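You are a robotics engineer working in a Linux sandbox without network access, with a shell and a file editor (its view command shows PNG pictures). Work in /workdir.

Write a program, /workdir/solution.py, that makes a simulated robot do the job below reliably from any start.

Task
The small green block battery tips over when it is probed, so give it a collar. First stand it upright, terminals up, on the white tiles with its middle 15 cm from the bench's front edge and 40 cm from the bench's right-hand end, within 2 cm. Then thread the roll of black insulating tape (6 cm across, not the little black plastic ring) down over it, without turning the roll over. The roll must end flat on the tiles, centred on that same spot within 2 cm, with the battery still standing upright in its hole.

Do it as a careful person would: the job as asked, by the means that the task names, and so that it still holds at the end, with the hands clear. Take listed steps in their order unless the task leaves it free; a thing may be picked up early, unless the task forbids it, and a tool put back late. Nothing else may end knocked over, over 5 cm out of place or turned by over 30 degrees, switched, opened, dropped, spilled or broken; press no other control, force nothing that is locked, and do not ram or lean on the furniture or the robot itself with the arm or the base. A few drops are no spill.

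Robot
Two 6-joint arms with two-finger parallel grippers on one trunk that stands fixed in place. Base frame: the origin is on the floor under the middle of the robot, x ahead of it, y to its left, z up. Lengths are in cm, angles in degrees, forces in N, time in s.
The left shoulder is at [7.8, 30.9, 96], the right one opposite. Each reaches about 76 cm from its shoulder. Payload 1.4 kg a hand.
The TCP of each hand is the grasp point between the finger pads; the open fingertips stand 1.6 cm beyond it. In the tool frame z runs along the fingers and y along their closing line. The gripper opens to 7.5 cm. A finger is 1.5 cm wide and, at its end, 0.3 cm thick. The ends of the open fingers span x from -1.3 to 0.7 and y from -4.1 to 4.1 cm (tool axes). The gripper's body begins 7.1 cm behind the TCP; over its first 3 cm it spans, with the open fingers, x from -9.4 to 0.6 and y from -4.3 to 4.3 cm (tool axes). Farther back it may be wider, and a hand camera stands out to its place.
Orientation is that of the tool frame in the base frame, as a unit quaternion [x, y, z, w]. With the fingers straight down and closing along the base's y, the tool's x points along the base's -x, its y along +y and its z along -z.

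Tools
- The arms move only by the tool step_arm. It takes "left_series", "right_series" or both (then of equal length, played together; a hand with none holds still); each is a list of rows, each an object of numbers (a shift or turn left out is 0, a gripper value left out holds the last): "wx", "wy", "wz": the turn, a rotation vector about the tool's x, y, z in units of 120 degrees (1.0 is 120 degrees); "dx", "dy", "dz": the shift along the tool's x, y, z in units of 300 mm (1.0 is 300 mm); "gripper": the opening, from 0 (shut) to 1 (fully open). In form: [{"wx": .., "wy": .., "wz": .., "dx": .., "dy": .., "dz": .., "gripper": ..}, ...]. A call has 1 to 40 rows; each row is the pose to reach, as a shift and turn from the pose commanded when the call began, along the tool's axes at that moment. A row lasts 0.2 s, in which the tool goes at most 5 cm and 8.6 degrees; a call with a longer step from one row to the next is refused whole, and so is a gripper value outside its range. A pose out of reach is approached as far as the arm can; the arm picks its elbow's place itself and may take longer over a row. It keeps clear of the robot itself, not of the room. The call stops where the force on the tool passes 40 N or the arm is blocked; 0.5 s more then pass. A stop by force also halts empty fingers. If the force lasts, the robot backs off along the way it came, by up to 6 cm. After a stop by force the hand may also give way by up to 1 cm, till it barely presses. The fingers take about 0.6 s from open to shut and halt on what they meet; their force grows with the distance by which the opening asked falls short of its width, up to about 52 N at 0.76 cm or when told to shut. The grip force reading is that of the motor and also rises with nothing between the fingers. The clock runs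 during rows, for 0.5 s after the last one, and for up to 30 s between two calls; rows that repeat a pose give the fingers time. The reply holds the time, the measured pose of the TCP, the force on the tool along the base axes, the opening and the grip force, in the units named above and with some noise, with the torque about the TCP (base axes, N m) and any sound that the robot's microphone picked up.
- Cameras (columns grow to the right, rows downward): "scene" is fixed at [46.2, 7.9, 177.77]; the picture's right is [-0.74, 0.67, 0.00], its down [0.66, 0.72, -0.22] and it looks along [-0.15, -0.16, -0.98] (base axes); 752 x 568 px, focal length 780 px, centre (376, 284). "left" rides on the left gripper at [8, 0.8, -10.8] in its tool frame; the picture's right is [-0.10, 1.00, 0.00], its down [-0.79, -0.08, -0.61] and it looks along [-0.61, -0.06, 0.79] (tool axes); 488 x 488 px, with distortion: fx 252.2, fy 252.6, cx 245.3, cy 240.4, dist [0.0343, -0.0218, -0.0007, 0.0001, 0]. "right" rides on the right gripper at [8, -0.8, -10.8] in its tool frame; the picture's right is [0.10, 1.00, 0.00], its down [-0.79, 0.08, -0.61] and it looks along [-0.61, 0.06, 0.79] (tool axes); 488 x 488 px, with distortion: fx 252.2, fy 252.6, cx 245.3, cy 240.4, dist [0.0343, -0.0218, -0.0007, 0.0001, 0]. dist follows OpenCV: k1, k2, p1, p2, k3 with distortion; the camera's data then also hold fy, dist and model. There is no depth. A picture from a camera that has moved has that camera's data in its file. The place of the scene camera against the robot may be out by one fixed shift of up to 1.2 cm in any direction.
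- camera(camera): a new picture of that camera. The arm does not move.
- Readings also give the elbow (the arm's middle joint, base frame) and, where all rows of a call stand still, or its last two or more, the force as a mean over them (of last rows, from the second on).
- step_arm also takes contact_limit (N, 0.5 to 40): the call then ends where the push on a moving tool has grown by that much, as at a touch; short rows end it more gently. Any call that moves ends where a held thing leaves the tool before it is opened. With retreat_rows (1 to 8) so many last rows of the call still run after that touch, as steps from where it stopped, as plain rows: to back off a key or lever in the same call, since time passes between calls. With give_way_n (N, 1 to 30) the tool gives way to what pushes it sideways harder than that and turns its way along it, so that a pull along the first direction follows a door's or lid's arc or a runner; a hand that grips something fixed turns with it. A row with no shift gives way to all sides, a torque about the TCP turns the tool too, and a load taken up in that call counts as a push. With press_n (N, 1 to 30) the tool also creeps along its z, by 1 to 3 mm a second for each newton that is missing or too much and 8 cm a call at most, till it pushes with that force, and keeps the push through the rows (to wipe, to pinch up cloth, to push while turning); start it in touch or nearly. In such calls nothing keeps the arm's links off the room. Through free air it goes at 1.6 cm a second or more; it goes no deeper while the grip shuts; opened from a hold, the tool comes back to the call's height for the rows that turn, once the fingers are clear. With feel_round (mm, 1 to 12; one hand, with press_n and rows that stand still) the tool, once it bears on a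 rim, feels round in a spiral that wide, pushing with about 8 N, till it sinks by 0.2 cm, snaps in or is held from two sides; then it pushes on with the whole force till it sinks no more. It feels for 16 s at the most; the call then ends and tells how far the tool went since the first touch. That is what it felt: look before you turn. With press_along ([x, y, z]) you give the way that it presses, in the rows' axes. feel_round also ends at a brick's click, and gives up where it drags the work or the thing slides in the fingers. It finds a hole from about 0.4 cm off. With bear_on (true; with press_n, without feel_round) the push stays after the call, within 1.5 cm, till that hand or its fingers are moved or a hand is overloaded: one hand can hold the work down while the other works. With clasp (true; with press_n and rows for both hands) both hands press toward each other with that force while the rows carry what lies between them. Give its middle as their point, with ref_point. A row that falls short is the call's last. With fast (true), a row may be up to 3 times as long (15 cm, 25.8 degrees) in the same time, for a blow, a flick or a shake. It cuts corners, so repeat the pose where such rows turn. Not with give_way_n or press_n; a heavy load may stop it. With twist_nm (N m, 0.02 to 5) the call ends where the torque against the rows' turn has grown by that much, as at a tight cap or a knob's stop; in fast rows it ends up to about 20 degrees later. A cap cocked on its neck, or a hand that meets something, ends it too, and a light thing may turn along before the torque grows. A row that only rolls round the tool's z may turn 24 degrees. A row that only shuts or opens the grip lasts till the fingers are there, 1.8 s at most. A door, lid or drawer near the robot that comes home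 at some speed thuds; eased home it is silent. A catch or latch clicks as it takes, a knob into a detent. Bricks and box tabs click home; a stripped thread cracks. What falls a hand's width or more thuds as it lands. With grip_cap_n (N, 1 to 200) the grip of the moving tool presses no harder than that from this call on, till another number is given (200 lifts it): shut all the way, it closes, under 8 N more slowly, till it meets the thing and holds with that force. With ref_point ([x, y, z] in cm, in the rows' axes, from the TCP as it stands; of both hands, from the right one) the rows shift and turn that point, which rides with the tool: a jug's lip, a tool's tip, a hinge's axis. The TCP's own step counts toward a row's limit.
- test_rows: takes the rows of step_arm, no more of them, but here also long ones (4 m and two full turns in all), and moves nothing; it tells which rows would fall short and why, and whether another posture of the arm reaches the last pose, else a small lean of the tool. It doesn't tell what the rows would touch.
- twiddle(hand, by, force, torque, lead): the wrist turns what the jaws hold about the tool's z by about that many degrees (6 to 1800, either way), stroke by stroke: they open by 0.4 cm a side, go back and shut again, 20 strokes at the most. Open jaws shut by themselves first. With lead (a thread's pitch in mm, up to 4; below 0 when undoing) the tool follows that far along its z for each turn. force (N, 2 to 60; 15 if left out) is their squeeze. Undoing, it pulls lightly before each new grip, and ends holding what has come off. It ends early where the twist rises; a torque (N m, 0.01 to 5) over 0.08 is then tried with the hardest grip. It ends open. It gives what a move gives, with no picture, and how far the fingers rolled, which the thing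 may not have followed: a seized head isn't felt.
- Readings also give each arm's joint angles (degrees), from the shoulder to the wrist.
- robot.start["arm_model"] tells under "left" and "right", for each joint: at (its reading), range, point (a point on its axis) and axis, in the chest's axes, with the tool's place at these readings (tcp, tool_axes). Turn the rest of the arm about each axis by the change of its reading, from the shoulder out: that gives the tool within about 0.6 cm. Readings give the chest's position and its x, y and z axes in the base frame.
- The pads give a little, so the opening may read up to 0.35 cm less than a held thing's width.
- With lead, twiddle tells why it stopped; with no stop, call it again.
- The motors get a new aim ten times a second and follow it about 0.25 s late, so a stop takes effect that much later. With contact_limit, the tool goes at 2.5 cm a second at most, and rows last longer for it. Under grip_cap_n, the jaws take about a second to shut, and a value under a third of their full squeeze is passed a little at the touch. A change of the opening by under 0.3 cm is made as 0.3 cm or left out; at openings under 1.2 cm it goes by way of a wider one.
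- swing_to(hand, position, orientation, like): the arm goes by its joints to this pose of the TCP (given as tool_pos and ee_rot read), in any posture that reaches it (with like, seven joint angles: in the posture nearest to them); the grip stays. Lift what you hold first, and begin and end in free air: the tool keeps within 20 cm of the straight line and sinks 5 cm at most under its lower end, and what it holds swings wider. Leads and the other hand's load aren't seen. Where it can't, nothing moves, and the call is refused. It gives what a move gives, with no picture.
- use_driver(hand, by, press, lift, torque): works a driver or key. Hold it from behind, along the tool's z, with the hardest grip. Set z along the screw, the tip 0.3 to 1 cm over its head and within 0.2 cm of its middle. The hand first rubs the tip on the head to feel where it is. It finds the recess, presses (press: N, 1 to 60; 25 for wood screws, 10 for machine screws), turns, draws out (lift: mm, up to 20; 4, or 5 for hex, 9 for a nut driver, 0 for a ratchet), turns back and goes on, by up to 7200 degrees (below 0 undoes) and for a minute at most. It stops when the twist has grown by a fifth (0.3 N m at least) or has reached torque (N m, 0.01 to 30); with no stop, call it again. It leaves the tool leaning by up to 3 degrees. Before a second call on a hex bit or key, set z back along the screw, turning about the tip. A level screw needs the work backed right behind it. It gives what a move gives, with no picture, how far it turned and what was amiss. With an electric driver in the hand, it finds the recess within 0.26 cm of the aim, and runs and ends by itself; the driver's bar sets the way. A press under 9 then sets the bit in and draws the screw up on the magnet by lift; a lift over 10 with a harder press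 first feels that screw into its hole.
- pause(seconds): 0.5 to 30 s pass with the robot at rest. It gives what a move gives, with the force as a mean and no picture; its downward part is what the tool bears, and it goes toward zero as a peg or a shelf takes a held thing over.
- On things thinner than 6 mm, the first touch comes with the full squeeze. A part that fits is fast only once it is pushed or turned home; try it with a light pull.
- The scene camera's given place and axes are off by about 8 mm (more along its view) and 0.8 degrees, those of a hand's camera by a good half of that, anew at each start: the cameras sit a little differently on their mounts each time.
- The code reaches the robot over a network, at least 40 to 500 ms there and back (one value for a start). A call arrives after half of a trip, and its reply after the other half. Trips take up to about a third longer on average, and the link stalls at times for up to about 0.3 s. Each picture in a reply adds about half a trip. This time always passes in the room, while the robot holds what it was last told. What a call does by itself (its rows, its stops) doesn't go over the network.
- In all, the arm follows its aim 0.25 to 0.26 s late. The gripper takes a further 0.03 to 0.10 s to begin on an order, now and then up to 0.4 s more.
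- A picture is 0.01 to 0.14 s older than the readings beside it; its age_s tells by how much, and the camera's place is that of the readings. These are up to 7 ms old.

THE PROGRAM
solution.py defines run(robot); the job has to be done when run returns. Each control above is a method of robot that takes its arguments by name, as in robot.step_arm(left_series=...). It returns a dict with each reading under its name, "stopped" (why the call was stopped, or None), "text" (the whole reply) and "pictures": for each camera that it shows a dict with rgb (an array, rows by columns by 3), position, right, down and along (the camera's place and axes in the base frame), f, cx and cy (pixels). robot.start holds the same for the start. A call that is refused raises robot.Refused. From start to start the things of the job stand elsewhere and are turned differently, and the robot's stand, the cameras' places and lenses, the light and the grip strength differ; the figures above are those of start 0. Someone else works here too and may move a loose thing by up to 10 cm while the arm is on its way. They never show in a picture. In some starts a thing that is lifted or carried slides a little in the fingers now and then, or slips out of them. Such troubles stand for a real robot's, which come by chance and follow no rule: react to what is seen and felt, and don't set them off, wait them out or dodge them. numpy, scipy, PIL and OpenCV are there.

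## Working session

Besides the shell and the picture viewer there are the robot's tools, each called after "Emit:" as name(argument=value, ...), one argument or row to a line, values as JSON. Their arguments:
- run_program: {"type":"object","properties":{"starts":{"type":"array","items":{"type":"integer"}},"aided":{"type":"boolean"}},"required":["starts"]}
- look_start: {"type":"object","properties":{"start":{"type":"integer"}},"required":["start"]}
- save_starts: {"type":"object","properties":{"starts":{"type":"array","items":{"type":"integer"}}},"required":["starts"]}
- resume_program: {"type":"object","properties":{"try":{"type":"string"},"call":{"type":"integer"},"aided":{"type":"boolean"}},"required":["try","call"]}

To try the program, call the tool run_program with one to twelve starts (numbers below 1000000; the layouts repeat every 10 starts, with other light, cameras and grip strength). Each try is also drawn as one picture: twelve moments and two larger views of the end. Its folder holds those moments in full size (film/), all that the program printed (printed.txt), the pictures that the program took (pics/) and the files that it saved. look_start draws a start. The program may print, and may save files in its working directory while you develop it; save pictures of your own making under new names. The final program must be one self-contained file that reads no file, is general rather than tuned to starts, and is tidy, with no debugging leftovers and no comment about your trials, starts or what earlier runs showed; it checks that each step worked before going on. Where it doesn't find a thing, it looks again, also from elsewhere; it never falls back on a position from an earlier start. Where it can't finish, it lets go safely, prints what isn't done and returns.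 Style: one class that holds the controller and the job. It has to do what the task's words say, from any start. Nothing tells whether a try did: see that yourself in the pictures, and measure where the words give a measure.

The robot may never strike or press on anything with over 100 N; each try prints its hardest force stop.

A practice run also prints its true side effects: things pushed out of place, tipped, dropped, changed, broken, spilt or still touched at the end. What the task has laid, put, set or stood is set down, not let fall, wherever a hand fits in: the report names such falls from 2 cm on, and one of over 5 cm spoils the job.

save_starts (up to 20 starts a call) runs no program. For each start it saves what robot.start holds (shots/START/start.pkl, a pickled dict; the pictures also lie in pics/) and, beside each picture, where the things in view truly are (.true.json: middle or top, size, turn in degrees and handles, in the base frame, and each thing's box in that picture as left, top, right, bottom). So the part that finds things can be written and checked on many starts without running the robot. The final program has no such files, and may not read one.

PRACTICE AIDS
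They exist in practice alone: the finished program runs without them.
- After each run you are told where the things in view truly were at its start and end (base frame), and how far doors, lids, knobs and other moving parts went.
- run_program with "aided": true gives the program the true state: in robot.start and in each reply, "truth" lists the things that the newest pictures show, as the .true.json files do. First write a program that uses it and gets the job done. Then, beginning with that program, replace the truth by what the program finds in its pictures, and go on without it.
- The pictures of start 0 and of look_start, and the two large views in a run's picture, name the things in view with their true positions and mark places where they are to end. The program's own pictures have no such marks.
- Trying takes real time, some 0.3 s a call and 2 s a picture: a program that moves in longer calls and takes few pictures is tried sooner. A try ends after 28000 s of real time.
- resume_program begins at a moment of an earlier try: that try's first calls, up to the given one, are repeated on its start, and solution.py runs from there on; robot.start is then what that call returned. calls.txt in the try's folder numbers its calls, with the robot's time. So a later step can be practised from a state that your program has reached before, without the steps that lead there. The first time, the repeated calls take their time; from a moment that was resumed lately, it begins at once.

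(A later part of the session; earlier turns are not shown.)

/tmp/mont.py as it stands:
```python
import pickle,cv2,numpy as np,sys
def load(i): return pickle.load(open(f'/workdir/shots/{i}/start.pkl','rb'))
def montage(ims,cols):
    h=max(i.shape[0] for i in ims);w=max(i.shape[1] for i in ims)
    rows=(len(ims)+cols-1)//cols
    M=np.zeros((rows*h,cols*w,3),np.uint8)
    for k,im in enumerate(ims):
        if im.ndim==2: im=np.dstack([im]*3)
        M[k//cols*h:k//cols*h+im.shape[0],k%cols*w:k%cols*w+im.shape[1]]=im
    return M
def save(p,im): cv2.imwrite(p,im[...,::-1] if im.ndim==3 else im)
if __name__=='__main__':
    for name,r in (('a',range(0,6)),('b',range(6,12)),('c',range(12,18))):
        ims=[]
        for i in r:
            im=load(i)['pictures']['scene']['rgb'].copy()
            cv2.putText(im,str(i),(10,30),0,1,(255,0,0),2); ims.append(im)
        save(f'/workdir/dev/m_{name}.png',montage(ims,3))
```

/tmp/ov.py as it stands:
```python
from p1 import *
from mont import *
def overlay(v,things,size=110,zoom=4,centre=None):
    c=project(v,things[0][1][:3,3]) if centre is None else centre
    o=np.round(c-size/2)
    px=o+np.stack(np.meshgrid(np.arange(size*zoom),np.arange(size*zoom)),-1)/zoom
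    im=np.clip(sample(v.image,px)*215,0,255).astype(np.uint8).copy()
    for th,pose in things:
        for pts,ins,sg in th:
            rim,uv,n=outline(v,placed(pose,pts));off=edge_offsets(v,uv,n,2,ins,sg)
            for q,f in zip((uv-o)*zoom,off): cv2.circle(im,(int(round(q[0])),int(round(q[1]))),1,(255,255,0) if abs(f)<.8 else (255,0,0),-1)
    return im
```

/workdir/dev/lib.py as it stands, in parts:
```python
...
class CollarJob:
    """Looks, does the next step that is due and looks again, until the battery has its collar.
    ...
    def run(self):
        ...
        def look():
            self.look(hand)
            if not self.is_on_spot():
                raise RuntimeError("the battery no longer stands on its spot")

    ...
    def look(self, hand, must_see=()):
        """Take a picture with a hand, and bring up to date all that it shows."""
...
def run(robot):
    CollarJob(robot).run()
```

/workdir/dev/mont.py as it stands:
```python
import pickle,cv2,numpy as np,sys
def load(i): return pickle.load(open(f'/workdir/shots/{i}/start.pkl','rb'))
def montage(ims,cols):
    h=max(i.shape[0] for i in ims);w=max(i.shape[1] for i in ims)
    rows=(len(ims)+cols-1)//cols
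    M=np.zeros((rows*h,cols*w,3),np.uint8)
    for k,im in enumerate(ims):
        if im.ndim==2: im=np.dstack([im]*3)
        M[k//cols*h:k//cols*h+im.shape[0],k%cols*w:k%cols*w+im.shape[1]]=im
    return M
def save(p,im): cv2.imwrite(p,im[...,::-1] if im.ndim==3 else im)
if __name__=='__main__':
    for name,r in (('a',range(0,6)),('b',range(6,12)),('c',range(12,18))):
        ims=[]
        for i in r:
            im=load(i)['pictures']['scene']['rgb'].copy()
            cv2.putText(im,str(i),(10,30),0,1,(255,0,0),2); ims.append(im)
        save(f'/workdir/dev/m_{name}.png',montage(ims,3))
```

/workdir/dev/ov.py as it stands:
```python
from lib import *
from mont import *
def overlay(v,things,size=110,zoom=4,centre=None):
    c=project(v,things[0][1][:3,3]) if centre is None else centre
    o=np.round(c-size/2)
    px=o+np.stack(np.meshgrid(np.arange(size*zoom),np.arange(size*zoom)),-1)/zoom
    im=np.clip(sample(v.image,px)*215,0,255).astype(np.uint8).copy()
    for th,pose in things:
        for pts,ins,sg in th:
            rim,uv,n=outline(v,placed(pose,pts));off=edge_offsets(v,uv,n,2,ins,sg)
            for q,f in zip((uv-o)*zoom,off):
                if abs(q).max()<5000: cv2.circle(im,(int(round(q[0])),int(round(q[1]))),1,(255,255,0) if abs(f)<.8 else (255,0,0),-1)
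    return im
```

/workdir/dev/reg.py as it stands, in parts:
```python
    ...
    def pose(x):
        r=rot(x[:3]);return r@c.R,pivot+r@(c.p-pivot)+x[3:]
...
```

View /workdir/runs/006_start0/film.png

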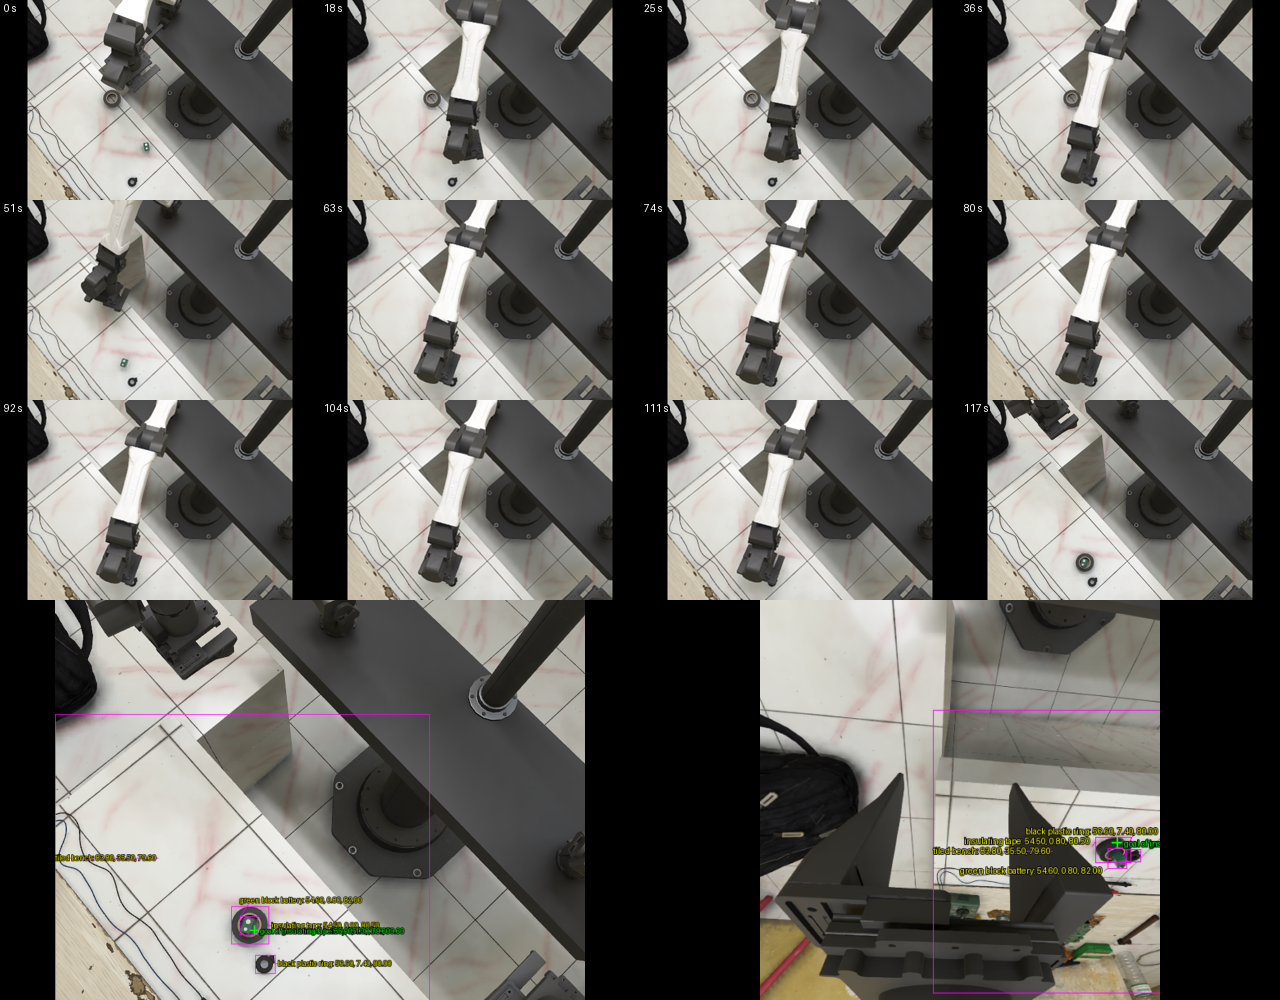

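```bash
cd /workdir/dev; cat > replay.py <<'E'
"""replay.py RUN [first last [cols]] : feeds recorded replies to the run's own code or (NEW=1) the present code; draws looks."""
import sys,pickle,os
from ov import *
import lib
np.set_printoptions(precision=2,suppress=True,linewidth=200)
class Refused(Exception): pass
class End(BaseException): pass
class Fake:
    Refused=Refused
    def __init__(s,L,last=10**9): s.L=L;s.start=L[0][2];s.log=[0];s.last=last
    def __getattr__(s,n):
        def g(**k):
            i=len(s.log)
            if i>=len(s.L) or i>s.last: raise End()
            if s.L[i][0]!=n or (n=='camera' and s.L[i][1]!=k): print('diverged at',i,n,s.L[i][0]);raise End()
            s.log.append(0)
            if 'refused' in s.L[i][2]: raise Refused(s.L[i][2]['refused'])
            return s.L[i][2]
        return g
def replay(run,last=10**9,hook=None):
    L=pickle.load(open(f'/workdir/runs/{run}/log.pkl','rb'));r=Fake(L,last);j=CollarJob(r);look=j.look
    def lk(h,**k):
        v=look(h,**k)
        if hook: hook(j,len(r.log),h,v)
        return v
    j.look=lk
    try: j.run()
    except End: pass
    return j,L
def things(j):
    out=[]
    for t in (j.battery,j.roll):
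        for h in j.hands.values():
            if h.held is t: out.append((t.parts,h.pose@h.load))
        if t.pose is not None: out.append((t.parts,t.pose))
    return out
if __name__=='__main__':
    a,b=int(sys.argv[2]),int(sys.argv[3]);ims=[]
    def hook(j,i,h,v):
        if a<=i<=b:
            im=overlay(v,things(j),int(os.environ.get('S',300)),int(os.environ.get('Z',2)),np.array([250,int(os.environ.get('S',300))/2]))
            im=cv2.resize(im,(450,450),interpolation=cv2.INTER_AREA);cv2.putText(im,str(i),(5,25),0,.8,(255,0,255),2);ims.append(im)
    replay(sys.argv[1],b,hook)
    save('m_a.png',montage(ims,4))
E
python replay.py 006_start0 15 83; python - <<'E'
import cv2
im=cv2.imread('/workdir/dev/m_a.png');print(im.shape)
t=[im[i//4*450:i//4*450+450,i%4*450:i%4*450+450] for i in (0,1,4,5,8,9,13,14,16,17,20,21)]
import numpy as np
cv2.imwrite('/workdir/dev/m_a.png',np.vstack([np.hstack(t[i:i+4]) for i in (0,4,8)]))
E
```

```text
Done: the battery stands on its spot, with the roll flat around it.
(2700, 1800, 3)
```

View /workdir/dev/m_a.png

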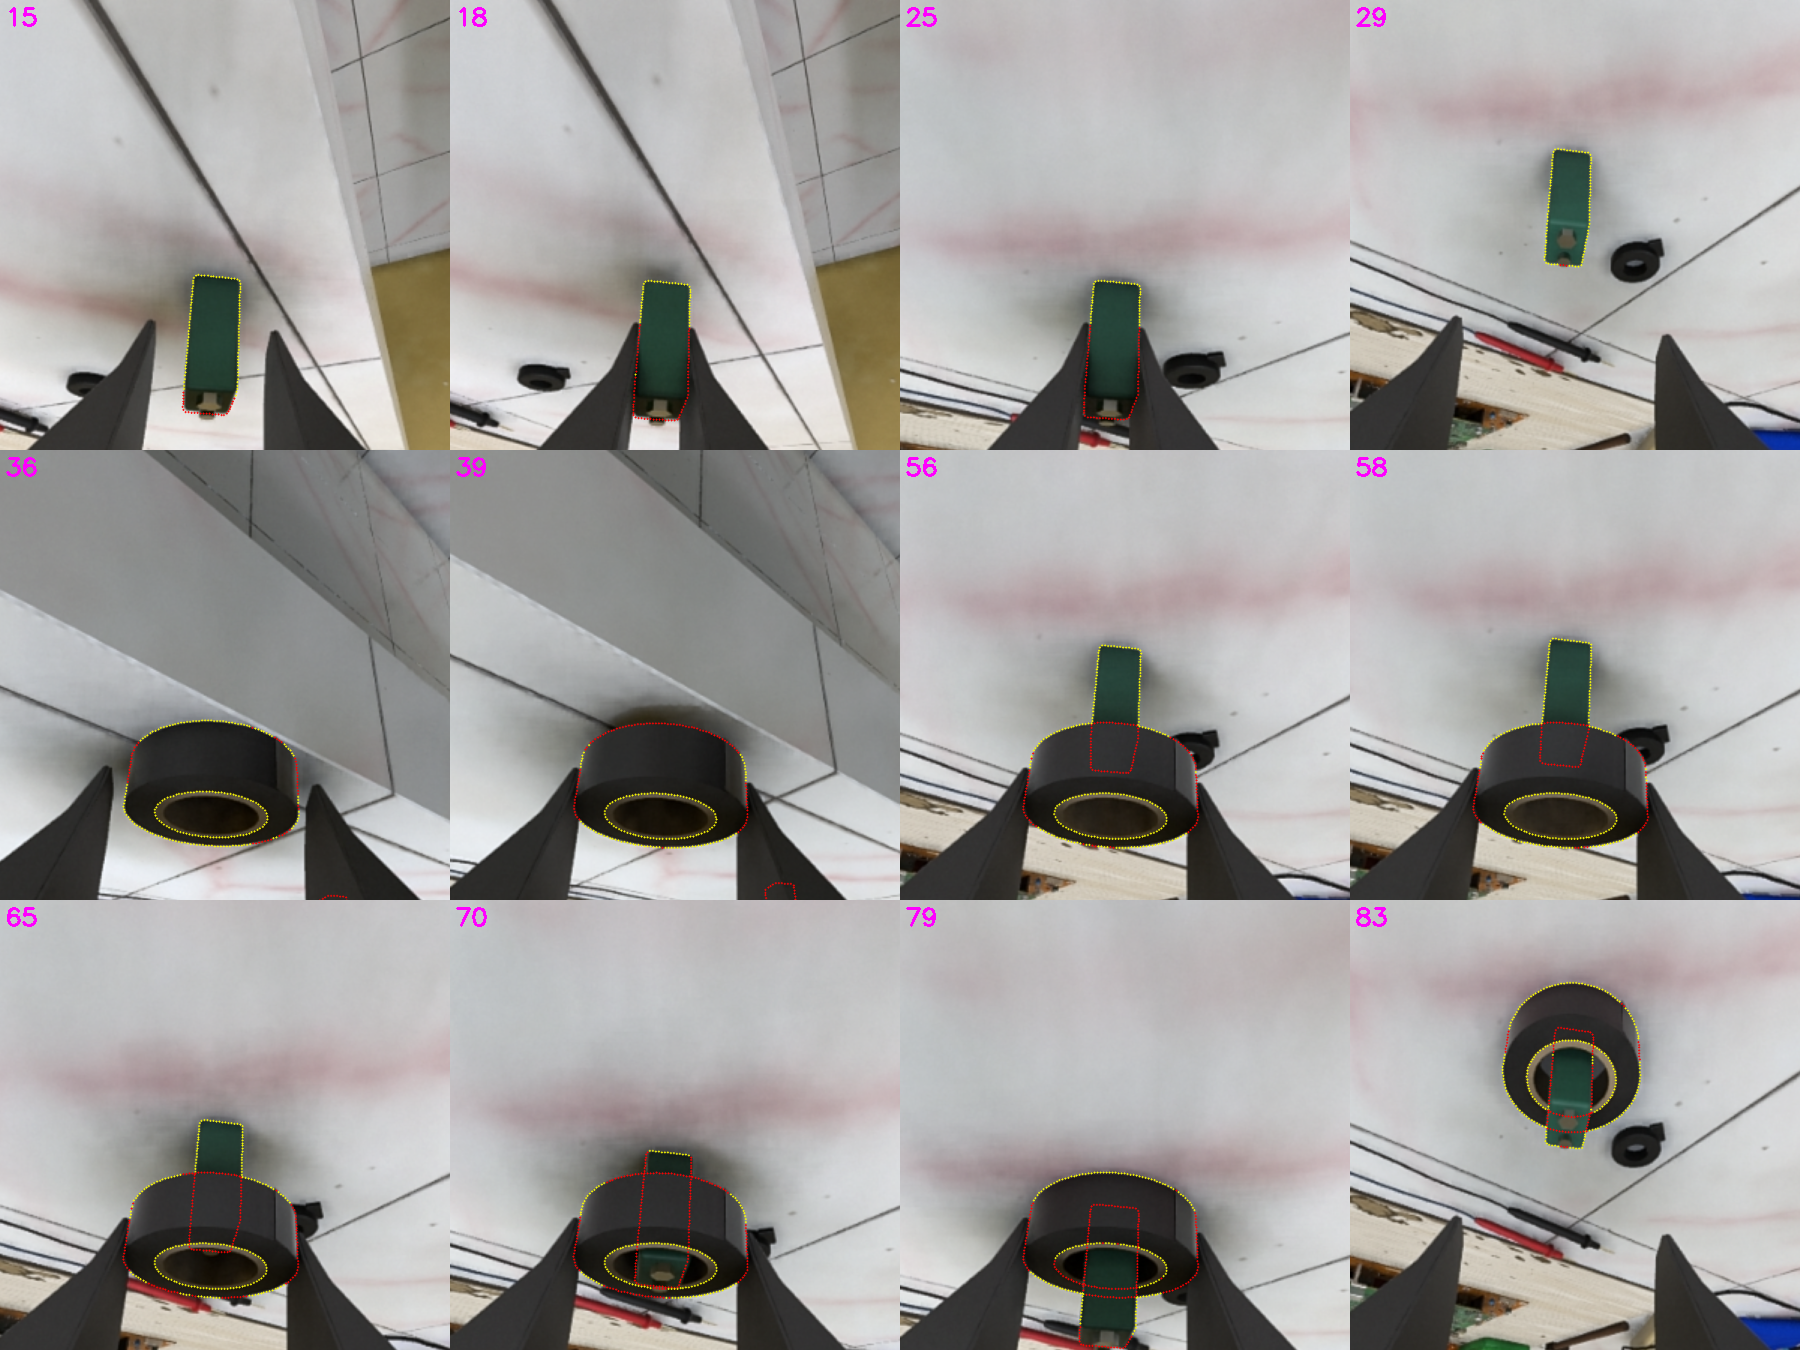

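Emit:
run_program(
  starts=[1,2,3,4,5,6,7,8,9],
)

```text
start 1: the program ran to its end; ended at 122 s after 80 calls; force stops 0; side effects: none; picture: runs/007_start1/film.png
truly, at the start (base frame, cm): green block battery middle [43.3, 22.8, 82.0], turned -79.0 degrees; insulating tape middle [56.6, 4.9, 80.5], turned 99.0 degrees; black plastic ring middle [51.6, 29.6, 80.0], turned -90.0 degrees; black test probe middle [63.3, 5.1, 80.2], turned 91.0 degrees; red test probe middle [66.9, 3.6, 80.2], turned 87.0 degrees
truly, at the end (base frame, cm): green block battery middle [49.8, -4.3, 82.0], turned -90.0 degrees; tiled bench top [78.8, 30.5, 79.6], turned -90.0 degrees; insulating tape middle [49.9, -4.4, 80.5], turned 99.0 degrees; black plastic ring middle [51.6, 29.6, 80.0], turned -90.0 degrees; black test lead middle [63.8, -25.8, 79.9]; blue test lead middle [66.5, -26.3, 79.9]
truly, parts that move: multimeter range dial turns from -120 (shut) to 80 (open) degrees: 0 at the start, 0 to 0 on the way, 0 at the end; multimeter zero knob turns from -90 (shut) to 90 (open) degrees: -60 at the start, -60 to -60 on the way, -60 at the end
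Done: the battery stands on its spot, with the roll flat around it.

start 2: the program ran to its end; ended at 155 s after 106 calls; force stops 0; side effects: none; picture: runs/007_start2/film.png
truly, at the start (base frame, cm): green block battery middle [40.5, 6.6, 82.0], turned -177.0 degrees; insulating tape middle [34.3, -8.2, 80.5], turned -59.0 degrees; black plastic ring middle [40.4, 12.0, 80.0], turned -90.0 degrees; black test probe middle [58.3, 0.1, 80.2], turned 91.0 degrees; red test probe middle [61.9, -1.4, 80.2], turned 87.0 degrees; black test lead middle [58.8, -30.8, 79.9]; blue test lead middle [61.5, -31.3, 79.9]
truly, at the end (base frame, cm): green block battery middle [44.9, -9.1, 82.0], turned 179.0 degrees; tiled bench top [73.8, 25.5, 79.6], turned -90.0 degrees; insulating tape middle [45.0, -9.0, 80.5], turned -91.0 degrees; black plastic ring middle [40.4, 12.0, 80.0], turned -90.0 degrees; black test lead middle [58.8, -30.8, 79.9]; blue test lead middle [61.5, -31.3, 79.9]; soldering iron cord middle [62.3, 45.3, 80.5]; blue rag middle [67.9, 43.0, 81.0], its own corners [[71.0, 49.2, 79.7], [79.5, 37.4, 81.7], [69.2, 40.5, 83.4], [57.6, 53.6, 80.0]], 27% lying open
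truly, parts that move: multimeter range dial turns from -120 (shut) to 80 (open) degrees: 0 at the start, 0 to 0 on the way, 0 at the end; multimeter zero knob turns from -90 (shut) to 90 (open) degrees: -60 at the start, -60 to -60 on the way, -60 at the end
Setback: the roll of tape is no longer as it was.
Done: the battery stands on its spot, with the roll flat around it.

start 3: the program ran to its end; ended at 348 s after 131 calls; force stops 0; side effects: none; picture: runs/007_start3/film.png
truly, at the start (base frame, cm): green block battery middle [42.6, 25.2, 82.0], turned -49.0 degrees; tiled bench top [83.8, 35.5, 79.6], turned -90.0 degrees; insulating tape middle [53.0, -13.5, 80.5], turned 96.0 degrees; black plastic ring middle [49.8, 22.0, 80.0], turned -90.0 degrees
truly, at the end (base frame, cm): green block battery middle [52.5, 2.3, 82.0], turned -43.0 degrees; tiled bench top [83.8, 35.5, 79.6], turned -90.0 degrees; insulating tape middle [53.0, -13.5, 80.5], turned 96.0 degrees; black plastic ring middle [49.8, 22.0, 80.0], turned -90.0 degrees
truly, parts that move: multimeter range dial turns from -120 (shut) to 80 (open) degrees: 0 at the start, 0 to 0 on the way, 0 at the end
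Setback: the left arm was stopped: stopped in row 2 (left hand): the arm was blocked; the commanded pose is now the measured one.
Setback: the left arm was stopped: stopped in row 18 (left hand): the arm was blocked; the commanded pose is now the measured one.
Setback: the left arm was stopped: stopped in row 18 (left hand): the arm was blocked; the commanded pose is now the measured one.
Setback: the left arm was stopped: stopped in row 24 (left hand): the arm was blocked; the commanded pose is now the measured one.
Setback: the left arm was stopped: stopped in row 25 (left hand): the arm was blocked; the commanded pose is now the measured one.
Setback: the left arm was stopped: stopped in row 20 (left hand): the arm was blocked; the commanded pose is now the measured one.
Setback: the left arm was stopped: stopped in row 23 (left hand): the arm was blocked; the commanded pose is now the measured one.
Setback: the left arm was stopped: stopped in row 24 (left hand): the arm was blocked; the commanded pose is now the measured one.
Setback: the left arm was stopped: stopped in row 26 (left hand): the arm was blocked; the commanded pose is now the measured one.
Setback: the left arm was stopped: stopped in row 18 (left hand): the arm was blocked; the commanded pose is now the measured one.
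Setback: the left arm was stopped: stopped in row 26 (left hand): the arm was blocked; the commanded pose is now the measured one.
Setback: the left arm was stopped: stopped in row 27 (left hand): the arm was blocked; the commanded pose is now the measured one.
Setback: the left arm was stopped: stopped in row 27 (left hand): the arm was blocked; the commanded pose is now the measured one.
Setback: the left arm was stopped: stopped in row 28 (left hand): the arm was blocked; the commanded pose is now the measured one.
Setback: the left arm was stopped: stopped in row 21 (left hand): the arm was blocked; the commanded pose is now the measured one.
Not done: the battery is not known to stand on its spot, and it has no collar.

start 4: the program ran to its end; ended at 101 s after 59 calls; force stops 0; side effects: tape is still touched; picture: runs/007_start4/film.png
truly, at the start (base frame, cm): green block battery middle [51.9, 15.5, 82.0], turned -53.0 degrees; tiled bench top [83.8, 25.5, 79.6], turned -90.0 degrees; insulating tape middle [46.6, -4.1, 80.5], turned -75.0 degrees; black plastic ring middle [56.6, 22.6, 80.0], turned -90.0 degrees
truly, at the end (base frame, cm): green block battery middle [54.4, -9.6, 82.0], turned -62.0 degrees; tiled bench top [83.8, 25.5, 79.6], turned -90.0 degrees; insulating tape middle [53.1, -2.3, 81.4], turned -75.0 degrees; black test probe middle [68.3, 0.1, 80.2], turned 91.0 degrees; red test probe middle [71.9, -1.4, 80.2], turned 87.0 degrees; black plastic ring middle [56.6, 22.6, 80.0], turned -90.0 degrees; black test lead middle [68.8, -30.8, 79.9]; blue test lead middle [71.5, -31.3, 79.9]; green main board middle [95.0, -7.0, 83.4], turned -93.0 degrees; orange power board middle [95.5, -6.1,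 81.2], turned -92.0 degrees
truly, parts that move: multimeter range dial turns from -120 (shut) to 80 (open) degrees: 0 at the start, 0 to 0 on the way, 0 at the end
Setback: the roll of tape is no longer as it was.
Setback: the roll of tape can't be set down there as it is held.
Setback: the roll of tape can't be set down there as it is held.
Setback: the roll of tape can't be set down there as it is held.
Setback: the roll of tape can't be set down there as it is held.
Setback: the roll of tape can't be set down there as it is held.
Setback: the roll of tape can't be set down there as it is held.
Setback: the roll of tape can't be set down there as it is held.
Setback: the roll of tape can't be set down there as it is held.
Setback: the roll of tape can't be set down there as it is held.
Setback: the roll of tape can't be set down there as it is held.
Setback: the roll of tape can't be set down there as it is held.
Setback: the roll of tape can't be set down there as it is held.
Setback: the roll of tape can't be set down there as it is held.
Setback: the roll of tape can't be set down there as it is held.
Not done: the hands are not back at rest, as the roll of tape can't be set down there as it is held.
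Not done: the battery stands on its spot, but the roll is not around it.

start 5: the program ran to its end; ended at 37 s after 24 calls; force stops 1, the hardest at 40 N; side effects: block battery is still touched; picture: runs/007_start5/film.png
truly, at the start (base frame, cm): green block battery middle [51.4, 10.5, 82.0], turned -84.0 degrees; insulating tape middle [45.2, 6.8, 80.5], turned 72.0 degrees; black plastic ring middle [51.6, 30.3, 80.0], turned -90.0 degrees; black test probe middle [63.3, 0.1, 80.2], turned 91.0 degrees; red test probe middle [66.9, -1.4, 80.2], turned 87.0 degrees; black test lead middle [63.8, -30.8, 79.9]
truly, at the end (base frame, cm): green block battery middle [49.3, -8.6, 82.0], turned -104.0 degrees; insulating tape middle [45.2, 6.8, 80.5], turned 72.0 degrees; black test probe middle [63.3, 0.1, 80.2], turned 91.0 degrees; red test probe middle [66.9, -1.4, 80.2], turned 87.0 degrees; black test lead middle [63.8, -30.8, 79.9]; blue test lead middle [66.5, -31.3, 79.9]; black plastic ring middle [51.6, 30.3, 80.0], turned -90.0 degrees; green main board middle [90.0, -7.0, 83.4], turned -93.0 degrees; orange power board middle [90.5, -6.1, 81.2], turned -92.0 degrees; multimeter range dial middle [76.3, -40.3, 83.8], turned to 0.0 degrees (shut -120.0, open 80.0); solder spool middle [87.1, -24.6, 82.2], turned -65.0 degrees
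truly, parts that move: multimeter range dial turns from -120 (shut) to 80 (open) degrees: 0 at the start, 0 to 0 on the way, 0 at the end; multimeter zero knob turns from -90 (shut) to 90 (open) degrees: -60 at the start, -60 to -60 on the way, -60 at the end
Setback: the left arm was stopped: stopped in row 12 (left hand): the force on the tool passed its limit at 40 N (the readings are from after the stop); the commanded pose is now the measured one.
Setback: the battery can't be set down there as it is held.
Setback: the battery can't be set down there as it is held.
Setback: the battery can't be set down there as it is held.
Setback: the battery can't be set down there as it is held.
Setback: the battery can't be set down there as it is held.
Setback: the battery can't be set down there as it is held.
Setback: the battery can't be set down there as it is held.
Setback: the battery can't be set down there as it is held.
Setback: the battery can't be set down there as it is held.
Setback: the battery can't be set down there as it is held.
Setback: the battery can't be set down there as it is held.
Setback: the battery can't be set down there as it is held.
Setback: the battery can't be set down there as it is held.
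Setback: the battery can't be set down there as it is held.
Setback: the battery can't be set down there as it is held.
Not done: the hands are not back at rest, as the battery can't be set down there as it is held.
Not done: the battery is not known to stand on its spot, and it has no collar.

start 6: the program ran to its end; ended at 214 s after 142 calls; force stops 0; side effects: none; picture: runs/007_start6/film.png
truly, at the start (base frame, cm): green block battery middle [45.4, 27.3, 82.0], turned -85.0 degrees; insulating tape middle [41.7, 9.0, 80.5], turned 104.0 degrees; black plastic ring middle [51.6, 31.7, 80.0], turned -90.0 degrees; black test probe middle [63.3, 5.1, 80.2], turned 91.0 degrees
truly, at the end (base frame, cm): green block battery middle [49.7, -4.5, 82.0], turned -102.0 degrees; tiled bench top [78.8, 30.5, 79.6], turned -90.0 degrees; insulating tape middle [49.6, -4.4, 80.5], turned 112.0 degrees; black plastic ring middle [51.6, 31.7, 80.0], turned -90.0 degrees; black test lead middle [63.8, -25.8, 79.9]; blue test lead middle [66.5, -26.3, 79.9]
truly, parts that move: multimeter range dial turns from -120 (shut) to 80 (open) degrees: 0 at the start, 0 to 0 on the way, 0 at the end; multimeter zero knob turns from -90 (shut) to 90 (open) degrees: -60 at the start, -60 to -60 on the way, -60 at the end
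Setback: the roll of tape is no longer as it was.
Setback: the roll of tape can't be set down there as it is held.
Done: the battery stands on its spot, with the roll flat around it.

start 7: the program ran to its end; ended at 155 s after 99 calls; force stops 0; side effects: none; picture: runs/007_start7/film.png
truly, at the start (base frame, cm): green block battery middle [56.0, 4.5, 82.0], turned 17.0 degrees; tiled bench top [78.8, 35.5, 79.6], turned -90.0 degrees; insulating tape middle [54.6, -11.6, 80.5], turned 153.0 degrees; black plastic ring middle [51.6, 16.0, 80.0], turned -90.0 degrees; black test lead middle [63.8, -20.8, 79.9]; black test probe middle [63.3, 10.1, 80.2], turned 91.0 degrees; blue test lead middle [66.5, -21.3, 79.9]; red test probe middle [66.9, 8.6, 80.2], turned 87.0 degrees
truly, at the end (base frame, cm): green block battery middle [49.9, 0.8, 82.0], turned 31.0 degrees; insulating tape middle [49.8, 0.8, 80.5], turned 159.0 degrees; black plastic ring middle [51.6, 16.0, 80.0], turned -90.0 degrees; black test lead middle [63.8, -20.8, 79.9]
truly, parts that move: multimeter range dial turns from -120 (shut) to 80 (open) degrees: 0 at the start, 0 to 0 on the way, 0 at the end; multimeter zero knob turns from -90 (shut) to 90 (open) degrees: -60 at the start, -60 to -60 on the way, -60 at the end; desoldering pump plunger slides from 0 (shut) to 85 (open) mm: -0 at the start, -0 to -0 on the way, -0 at the end
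Done: the battery stands on its spot, with the roll flat around it.

start 8: the program ran to its end; ended at 142 s after 100 calls; force stops 0; side effects: none; picture: runs/007_start8/film.png
truly, at the start (base frame, cm): green block battery middle [32.9, 2.8, 82.0], turned -7.0 degrees; tiled bench top [73.8, 30.5, 79.6], turned -90.0 degrees; insulating tape middle [39.6, -11.1, 80.5], turned 120.0 degrees; black plastic ring middle [51.4, 17.0, 80.0], turned -90.0 degrees; black test lead middle [58.8, -25.8, 79.9]; black test probe middle [58.3, 5.1, 80.2], turned 91.0 degrees; blue test lead middle [61.5, -26.3, 79.9]; red test probe middle [61.9, 3.6, 80.2], turned 87.0 degrees
truly, at the end (base frame, cm): green block battery middle [45.0, -4.5, 82.0], turned -18.0 degrees; tiled bench top [73.8, 30.5, 79.6], turned -90.0 degrees; insulating tape middle [45.0, -4.6, 80.5], turned 45.0 degrees; black plastic ring middle [51.4, 17.0, 80.0], turned -90.0 degrees; black test lead middle [58.8, -25.8, 79.9]; blue test lead middle [61.5, -26.3, 79.9]; soldering iron cord middle [62.3, 50.3, 80.5]
truly, parts that move: multimeter range dial turns from -120 (shut) to 80 (open) degrees: 0 at the start, 0 to 0 on the way, 0 at the end; multimeter zero knob turns from -90 (shut) to 90 (open) degrees: -60 at the start, -60 to -60 on the way, -60 at the end
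Done: the battery stands on its spot, with the roll flat around it.

start 9: the program ran to its end; ended at 136 s after 93 calls; force stops 0; side effects: none; picture: runs/007_start9/film.png
truly, at the start (base frame, cm): green block battery middle [45.2, 32.5, 82.0], turned 127.0 degrees; insulating tape middle [44.2, 9.0, 80.5], turned 102.0 degrees; black plastic ring middle [51.6, 36.5, 80.0], turned -90.0 degrees; black test probe middle [63.3, 10.1, 80.2], turned 91.0 degrees
truly, at the end (base frame, cm): green block battery middle [49.7, 0.9, 82.0], turned 133.0 degrees; insulating tape middle [49.5, 1.0, 80.5], turned 73.0 degrees; black test lead middle [63.8, -20.8, 79.9]
truly, parts that move: multimeter range dial turns from -120 (shut) to 80 (open) degrees: 0 at the start, 0 to 0 on the way, 0 at the end; multimeter zero knob turns from -90 (shut) to 90 (open) degrees: -60 at the start, -60 to -60 on the way, -60 at the end
Done: the battery stands on its spot, with the roll flat around it.
```

```bash
cd /workdir/runs; echo 3; head -24 007_start3/trace.txt | cut -c1-150; echo 4; sed -n '14,34p' 007_start4/trace.txt| cut -c1-150; echo 5; cat 007_start5/trace.txt | cut -c1-150
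```

```text
3
[7] find_bench [54.9  1.  79.5] {'height': np.float64(79.5), 'joints': array([20.2, 10.3]), 'corner': array([ 39.9, -39. ])}
[10] look l n4 d0.21/0.9 B [-12.17  24.2    2.26] t0 y131 R [ -1.78 -14.51   0.96] t0 y0
[13] settle miss [-0.13 -0.1  -0.08] 0.4
[14] look l n3 d0.11/0.2 B [-12.16  24.2    2.24] t0 y131 R [ -1.78 -14.51   0.96] t0 y0
[15] settle miss [0.04 0.06 0.05] 0.1
[16] look l n3 d0.08/0.1 B [-12.16  24.19   2.27] t0 y131 R [ -1.78 -14.51   0.96] t0 y0
[16] settle miss [ 0.1  -0.02  0.08] 0.3
[19] look l n3 d0.06/0.1 B held [-12.28  24.21   3.61] t0.2 in[0.09 0.   1.04] R [ -1.78 -14.51   0.96] t0 y0
[19] pick left battery h-50 l28 gap 1.69
[20] carry miss [-0.05  0.07  1.37]
[21] look l n4 d0.30/0.5 B held [-0.05  0.13  3.4 ] t0.5 in[ 0.09 -0.    1.02] R [ -1.78 -14.57   0.94] t0 y0
[22] settle miss [-0.02  0.19 -0.16] 0.3
[23] look l n2 d0.02/0.1 B held [-0.04  0.19  2.52] t10.5 in[ 0.28 -0.01  1.26] R [ -1.66 -14.47   0.95] t0 y0
[24] settle miss [-3.37  2.1  -1.28] 6.6
[25] look l n4 d1.37/2.4 B held [-2.46  1.44  1.9 ] t1.1 in[-0.3  -0.03  1.44] R [ -1.77 -14.51   0.95] t0 y0
[29] look l n4 d1.30/2.2 B [-2.24  1.34  2.26] t0 y137 R [ -1.77 -14.51   0.95] t0 y0
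[33] look l n4 d0.14/0.2 B [-2.23  1.35  2.27] t0 y137 R [ -1.77 -14.53   0.95] t0 y0
[35] look l n4 d0.01/0.0 B [-2.24  1.35  2.27] t0 y137 R [ -1.78 -14.53   0.96] t0 y0
[36] pick left battery h-43 l28 gap 4.29
[38] look l n4 d0.06/0.2 B [-2.24  1.34  2.26] t0 y137 R [ -1.77 -14.54   0.95] t0 y0
[43] settle miss [ 1.78 -0.97  5.49] 2.4
[44] look l n4 d0.07/0.2 B [-2.25  1.33  2.26] t0 y137 R [ -1.78 -14.53   0.95] t0 y0
[45] settle miss [ 2.05 -1.06  9.41] 1.8
[45] pick left battery h-43 l28 gap 4.29
4
[31] settle miss [-0.13 -0.16  0.25] 0.4
[32] look l n4 d0.30/0.5 B held [-0.31 -0.39  2.37] t0.8 in[1.46 0.05 2.48] R [-8.07  4.99  0.98] t0 y-0
[36] look l n3 d0.05/0.2 B [-0.22 -0.48  2.26] t0 y118 R [-8.07  4.99  0.98] t0 y-0
[39] look r n5 d0.26/0.9 B [-0.22 -0.44  2.25] t0 y118 R [-8.05  5.01  0.94] t0 y-0
[41] settle miss [ 0.    0.02 -0.06] 0.2
[42] look r n4 d0.35/0.4 B [-0.25 -0.38  2.25] t0 y119 R [-1.12  7.05  0.92] t0 y-0
[42] pick right roll of tape h30 l20 gap 7.5
[46] look r n5 d0.12/0.2 B [-0.25 -0.39  2.24] t0 y119 R [-1.15  7.03  0.93] t0 y-0
[48] look r n4 d0.20/0.4 B [-0.26 -0.43  2.26] t0 y118 R [-1.14  7.01  0.95] t0 y-0
[50] settle miss [-0.06  0.04  0.05] 0.3
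[51] look r n3 d0.07/0.2 B [-0.27 -0.46  2.25] t0 y118 R [-1.2   6.98  0.97] t0 y0
[52] settle miss [0.01 0.03 0.14] 0.0
[53] look r n3 d0.03/0.0 B [-0.24 -0.46  2.25] t0 y119 R [-1.19  6.97  0.98] t0 y0
[57] settle miss [-0.13 -0.09 -0.27] 0.1
[60] look r n3 d0.06/0.1 B [-0.19 -0.48  2.25] t0 y118 R held [-1.56  6.73  1.83] t1.0 in[-0.2   0.01  1.03]
[60] pick right roll of tape h45 l28 gap 6.12
5
[7] find_bench [49.9  -9.3  79.25] {'height': np.float64(79.25), 'joints': array([15.2,  0.1]), 'corner': array([ 34.9, -49.3])}
[10] look l n3 d0.24/0.6 B [ 1.67 19.58  2.26] t0 y96 R [-4.57 15.89  0.96] t0 y-0
[14] settle miss [ 0.04  0.02 -0.06] 0.1
[15] look l n3 d0.05/0.1 B [ 1.68 19.57  2.25] t0 y96 R [-4.55 15.87  0.98] t0 y-0
[16] settle miss [-0.11 -0.1  -0.06] 0.4
[17] look l n2 d0.11/0.3 B [ 1.48 19.49  2.28] t0 y96 R [-4.7  15.8   0.94] t0 y-0
[17] settle miss [ 0.14  0.11 -0.08] 0.6
[20] look l n2 d0.07/0.1 B held [ 1.4  19.62  3.54] t0.4 in[ 0.09 -0.02  0.89] R [-4.61 15.84  0.95] t0 y-0
[20] pick left battery h6 l36 gap 2.6
[21] carry miss [0.02 0.35 1.23]
[22] look l n3 d0.28/0.4 B held [0.13 0.59 3.37] t0.6 in[ 0.09 -0.02  0.89] R [-4.61 15.84  0.95] t0 y-0
[23] settle miss [0.16 0.14 0.05] 0.2
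[24] look l n3 d0.03/0.1 B held [-0.15  0.24  2.86] t21.7 in[ 0.5  -0.03  0.8 ] R [-4.61 15.84  0.95] t0 y-0
[25] settle miss [-1.57  0.95 -1.22] 9.7
```

```bash
cd /workdir/dev; cat > calls.py <<'E'
import sys,pickle,numpy as np
np.set_printoptions(precision=1,suppress=True,linewidth=220)
L=pickle.load(open(f'/workdir/runs/{sys.argv[1]}/log.pkl','rb'))
for i,(n,k,r) in enumerate(L):
    if int(sys.argv[2])<=i<=int(sys.argv[3]) and n in('step_arm','swing_to'):
        h=k.get('hand') or ('left' if 'left_series' in k else 'right')
        if 'refused' in r: print(i,r);continue
        rows=k.get(h+'_series',[]);A=np.array([[x.get(c,0) for c in ('dx','dy','dz','wx','wy','wz')] for x in rows]).reshape(-1,6)*[30,30,30,120,120,120]
        print(i,n[:4],h[0],len(rows),A[-1] if len(A) else '',r[h+'_tool_pos'],np.delete(r[h+'_joint angles'],2),'F',r[h+'_contact_force'],r[h+'_finger_gap'],(r['stopped'] or '')[:50])
        if len(sys.argv)>4 and r['stopped']: print(A)
E
python calls.py 007_start3 16 30 1 | head -60; python calls.py 007_start5 16 30
```

```text
16 step l 2 [0 0 0 0 0 0] [42.31, 25.39, 82.71] [  2.1  19.1 120.   20.6  68.7 -42.7] F [-1.6, 0.5, 0.5] 1.69 
17 step l 6 [-1.4  0.3 -2.  -0.9 -1.   0.5] [42.27, 25.43, 84.11] [  2.1  17.4 118.7  23.9  68.8 -42.7] F [0.4, -0.6, -2.7] 1.69 
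19 step l 33 [-22.2  -7.3  13.7  -1.    1.1  -4.4] [54.37, 1.07, 84.08] [ 29.4  56.5  54.6  41.3  81.5 -13. ] F [-5.5, 4.1, -0.3] 1.69 
21 step l 5 [ 0.4 -0.   0.7  1.1 -0.2 -0.5] [54.43, 1.08, 83.51] [ 29.2  57.2  54.7  40.8  81.  -12.9] F [-0.2, 0.1, 0.5] 1.69 
23 step l 15 [17.1 -3.1  2.9  5.6 44.  -4.2] [51.29, 2.79, 81.81] [ 30.4  78.9  13.1  77.3  84.8 -12.9] F [-1.4, 0.1, 24.1] 1.73 
25 step l 4 [0 0 0 0 0 0] [51.17, 2.61, 81.67] [ 30.4  79.3  12.5  77.6  84.1 -12.8] F [-0.3, 0.1, -0.6] 4.39 
26 step l 27 [-0.8 -0.6 -4.2  0.2 -5.1  0.5] [51.23, 2.47, 86.68] [ 30.4  79.4   0.7  85.4  83.8 -12.8] F [-0.8, 0.9, 1.1] 4.39 
27 step l 2 [0 0 0 0 0 0] [51.23, 2.48, 86.67] [ 30.4  79.4   0.7  85.4  83.8 -12.8] F [-1.9, 1.2, 0.5] 7.48 
29 step l 4 [0 0 0 0 0 0] [51.22, 2.48, 86.66] [ 30.4  79.4   0.7  85.4  83.8 -12.8] F [-1.2, -0.1, 0.2] 7.48 
30 step l 18 [ -2.3  -0.9 -13.   -4.7 -17.6   1.2] [50.93, 2.85, 99.28] [ 30.3  64.5   1.5  87.9  84.  -12.8] F [1.0, -0.5, -0.1] 7.48 
17 step l 2 [0 0 0 0 0 0] [50.96, 10.59, 82.31] [ 26.8  37.5  94.7  17.6 107.1  27.9] F [-1.9, 1.3, 2.9] 2.6 
18 step l 6 [-2.1 -0.3 -2.3  0.9 -1.7 -0.6] [50.86, 10.69, 83.61] [ 26.7  35.9  94.   19.9 107.1  27.9] F [0.2, 0.0, -3.0] 2.6 
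20 step l 25 [  4.  -18.8  -0.6  11.5   2.3  17.4] [49.63, -8.26, 83.6] [ 43.7  57.7  54.8  37.  104.9  25.2] F [-6.0, 5.4, 0.1] 2.58 
22 step l 4 [-0.1 -0.4  0.6  0.8 -0.6 -0.7] [49.78, -8.71, 83.26] [ 43.8  58.6  54.   36.4 104.6  25.2] F [-7.1, 8.9, -0.5] 2.58 
24 step l 22 [ 20.7   8.4   2.  -15.4  51.1   3.2] [48.69, -8.1, 81.37] [42.4 78.3 16.1 65.9 99.2 28. ] F [-1.1, -0.3, 2.0] 2.58 stopped in row 12 (left hand): the force on the to
```

```bash
cd /workdir/dev; sed -n '8,13p' ../runs/007_start4/trace.txt | cut -c1-140; cat > t15.py <<'E'
from replay import *
ims=[]
def hook(j,i,h,v):
    if h.held is j.battery and len(ims)<lim:
        im=overlay(v,things(j)[:1],150,2,np.array([250,235]));cv2.putText(im,str(i),(5,25),0,.8,(255,0,255),2);ims.append(im)
for s,last,lim in ((3,25,4),(5,24,7),(4,32,12),(1,30,15),(6,30,18)):
    replay(f'007_start{s}',last,hook)
save('m_a.png',montage(ims,6))
E
python t15.py
```

```text
[23] look l n2 d0.04/0.1 B held [-2.97 24.75  3.43] t0.3 in[0.29 0.01 1.11] R [-8.08  5.01  0.91] t0 y-0
[23] pick left battery h-53 l44 gap 1.69
[24] carry miss [ 0.3  -0.06  2.09]
[25] look l n4 d0.34/0.4 B held [0.6  0.1  2.45] t9.6 in[1.47 0.03 2.4 ] R [-8.08  4.96  0.96] t0 y-0
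[29] settle miss [-1.56  1.34  1.82] 1.7
[30] look l n4 d0.09/0.2 B held [-1.55  1.12  4.65] t10.2 in[1.46 0.05 2.48] R [-8.08  4.99  0.97] t0 y-0
Setback: the left arm was stopped: stopped in row 12 (left hand): the force on the tool passed its limit at 40 N (the readings are from after the stop); the commanded pose is now the measured one.
Setback: the battery can't be set down there as it is held.
Setback: the battery can't be set down there as it is held.
Setback: the battery can't be set down there as it is held.
Setback: the battery can't be set down there as it is held.
Setback: the battery can't be set down there as it is held.
Setback: the battery can't be set down there as it is held.
Setback: the battery can't be set down there as it is held.
Setback: the battery can't be set down there as it is held.
Setback: the battery can't be set down there as it is held.
Setback: the battery can't be set down there as it is held.
Setback: the battery can't be set down there as it is held.
Setback: the battery can't be set down there as it is held.
Setback: the battery can't be set down there as it is held.
Setback: the battery can't be set down there as it is held.
Setback: the battery can't be set down there as it is held.
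Not done: the hands are not back at rest, as the battery can't be set down there as it is held.
Not done: the battery is not known to stand on its spot, and it has no collar.
```

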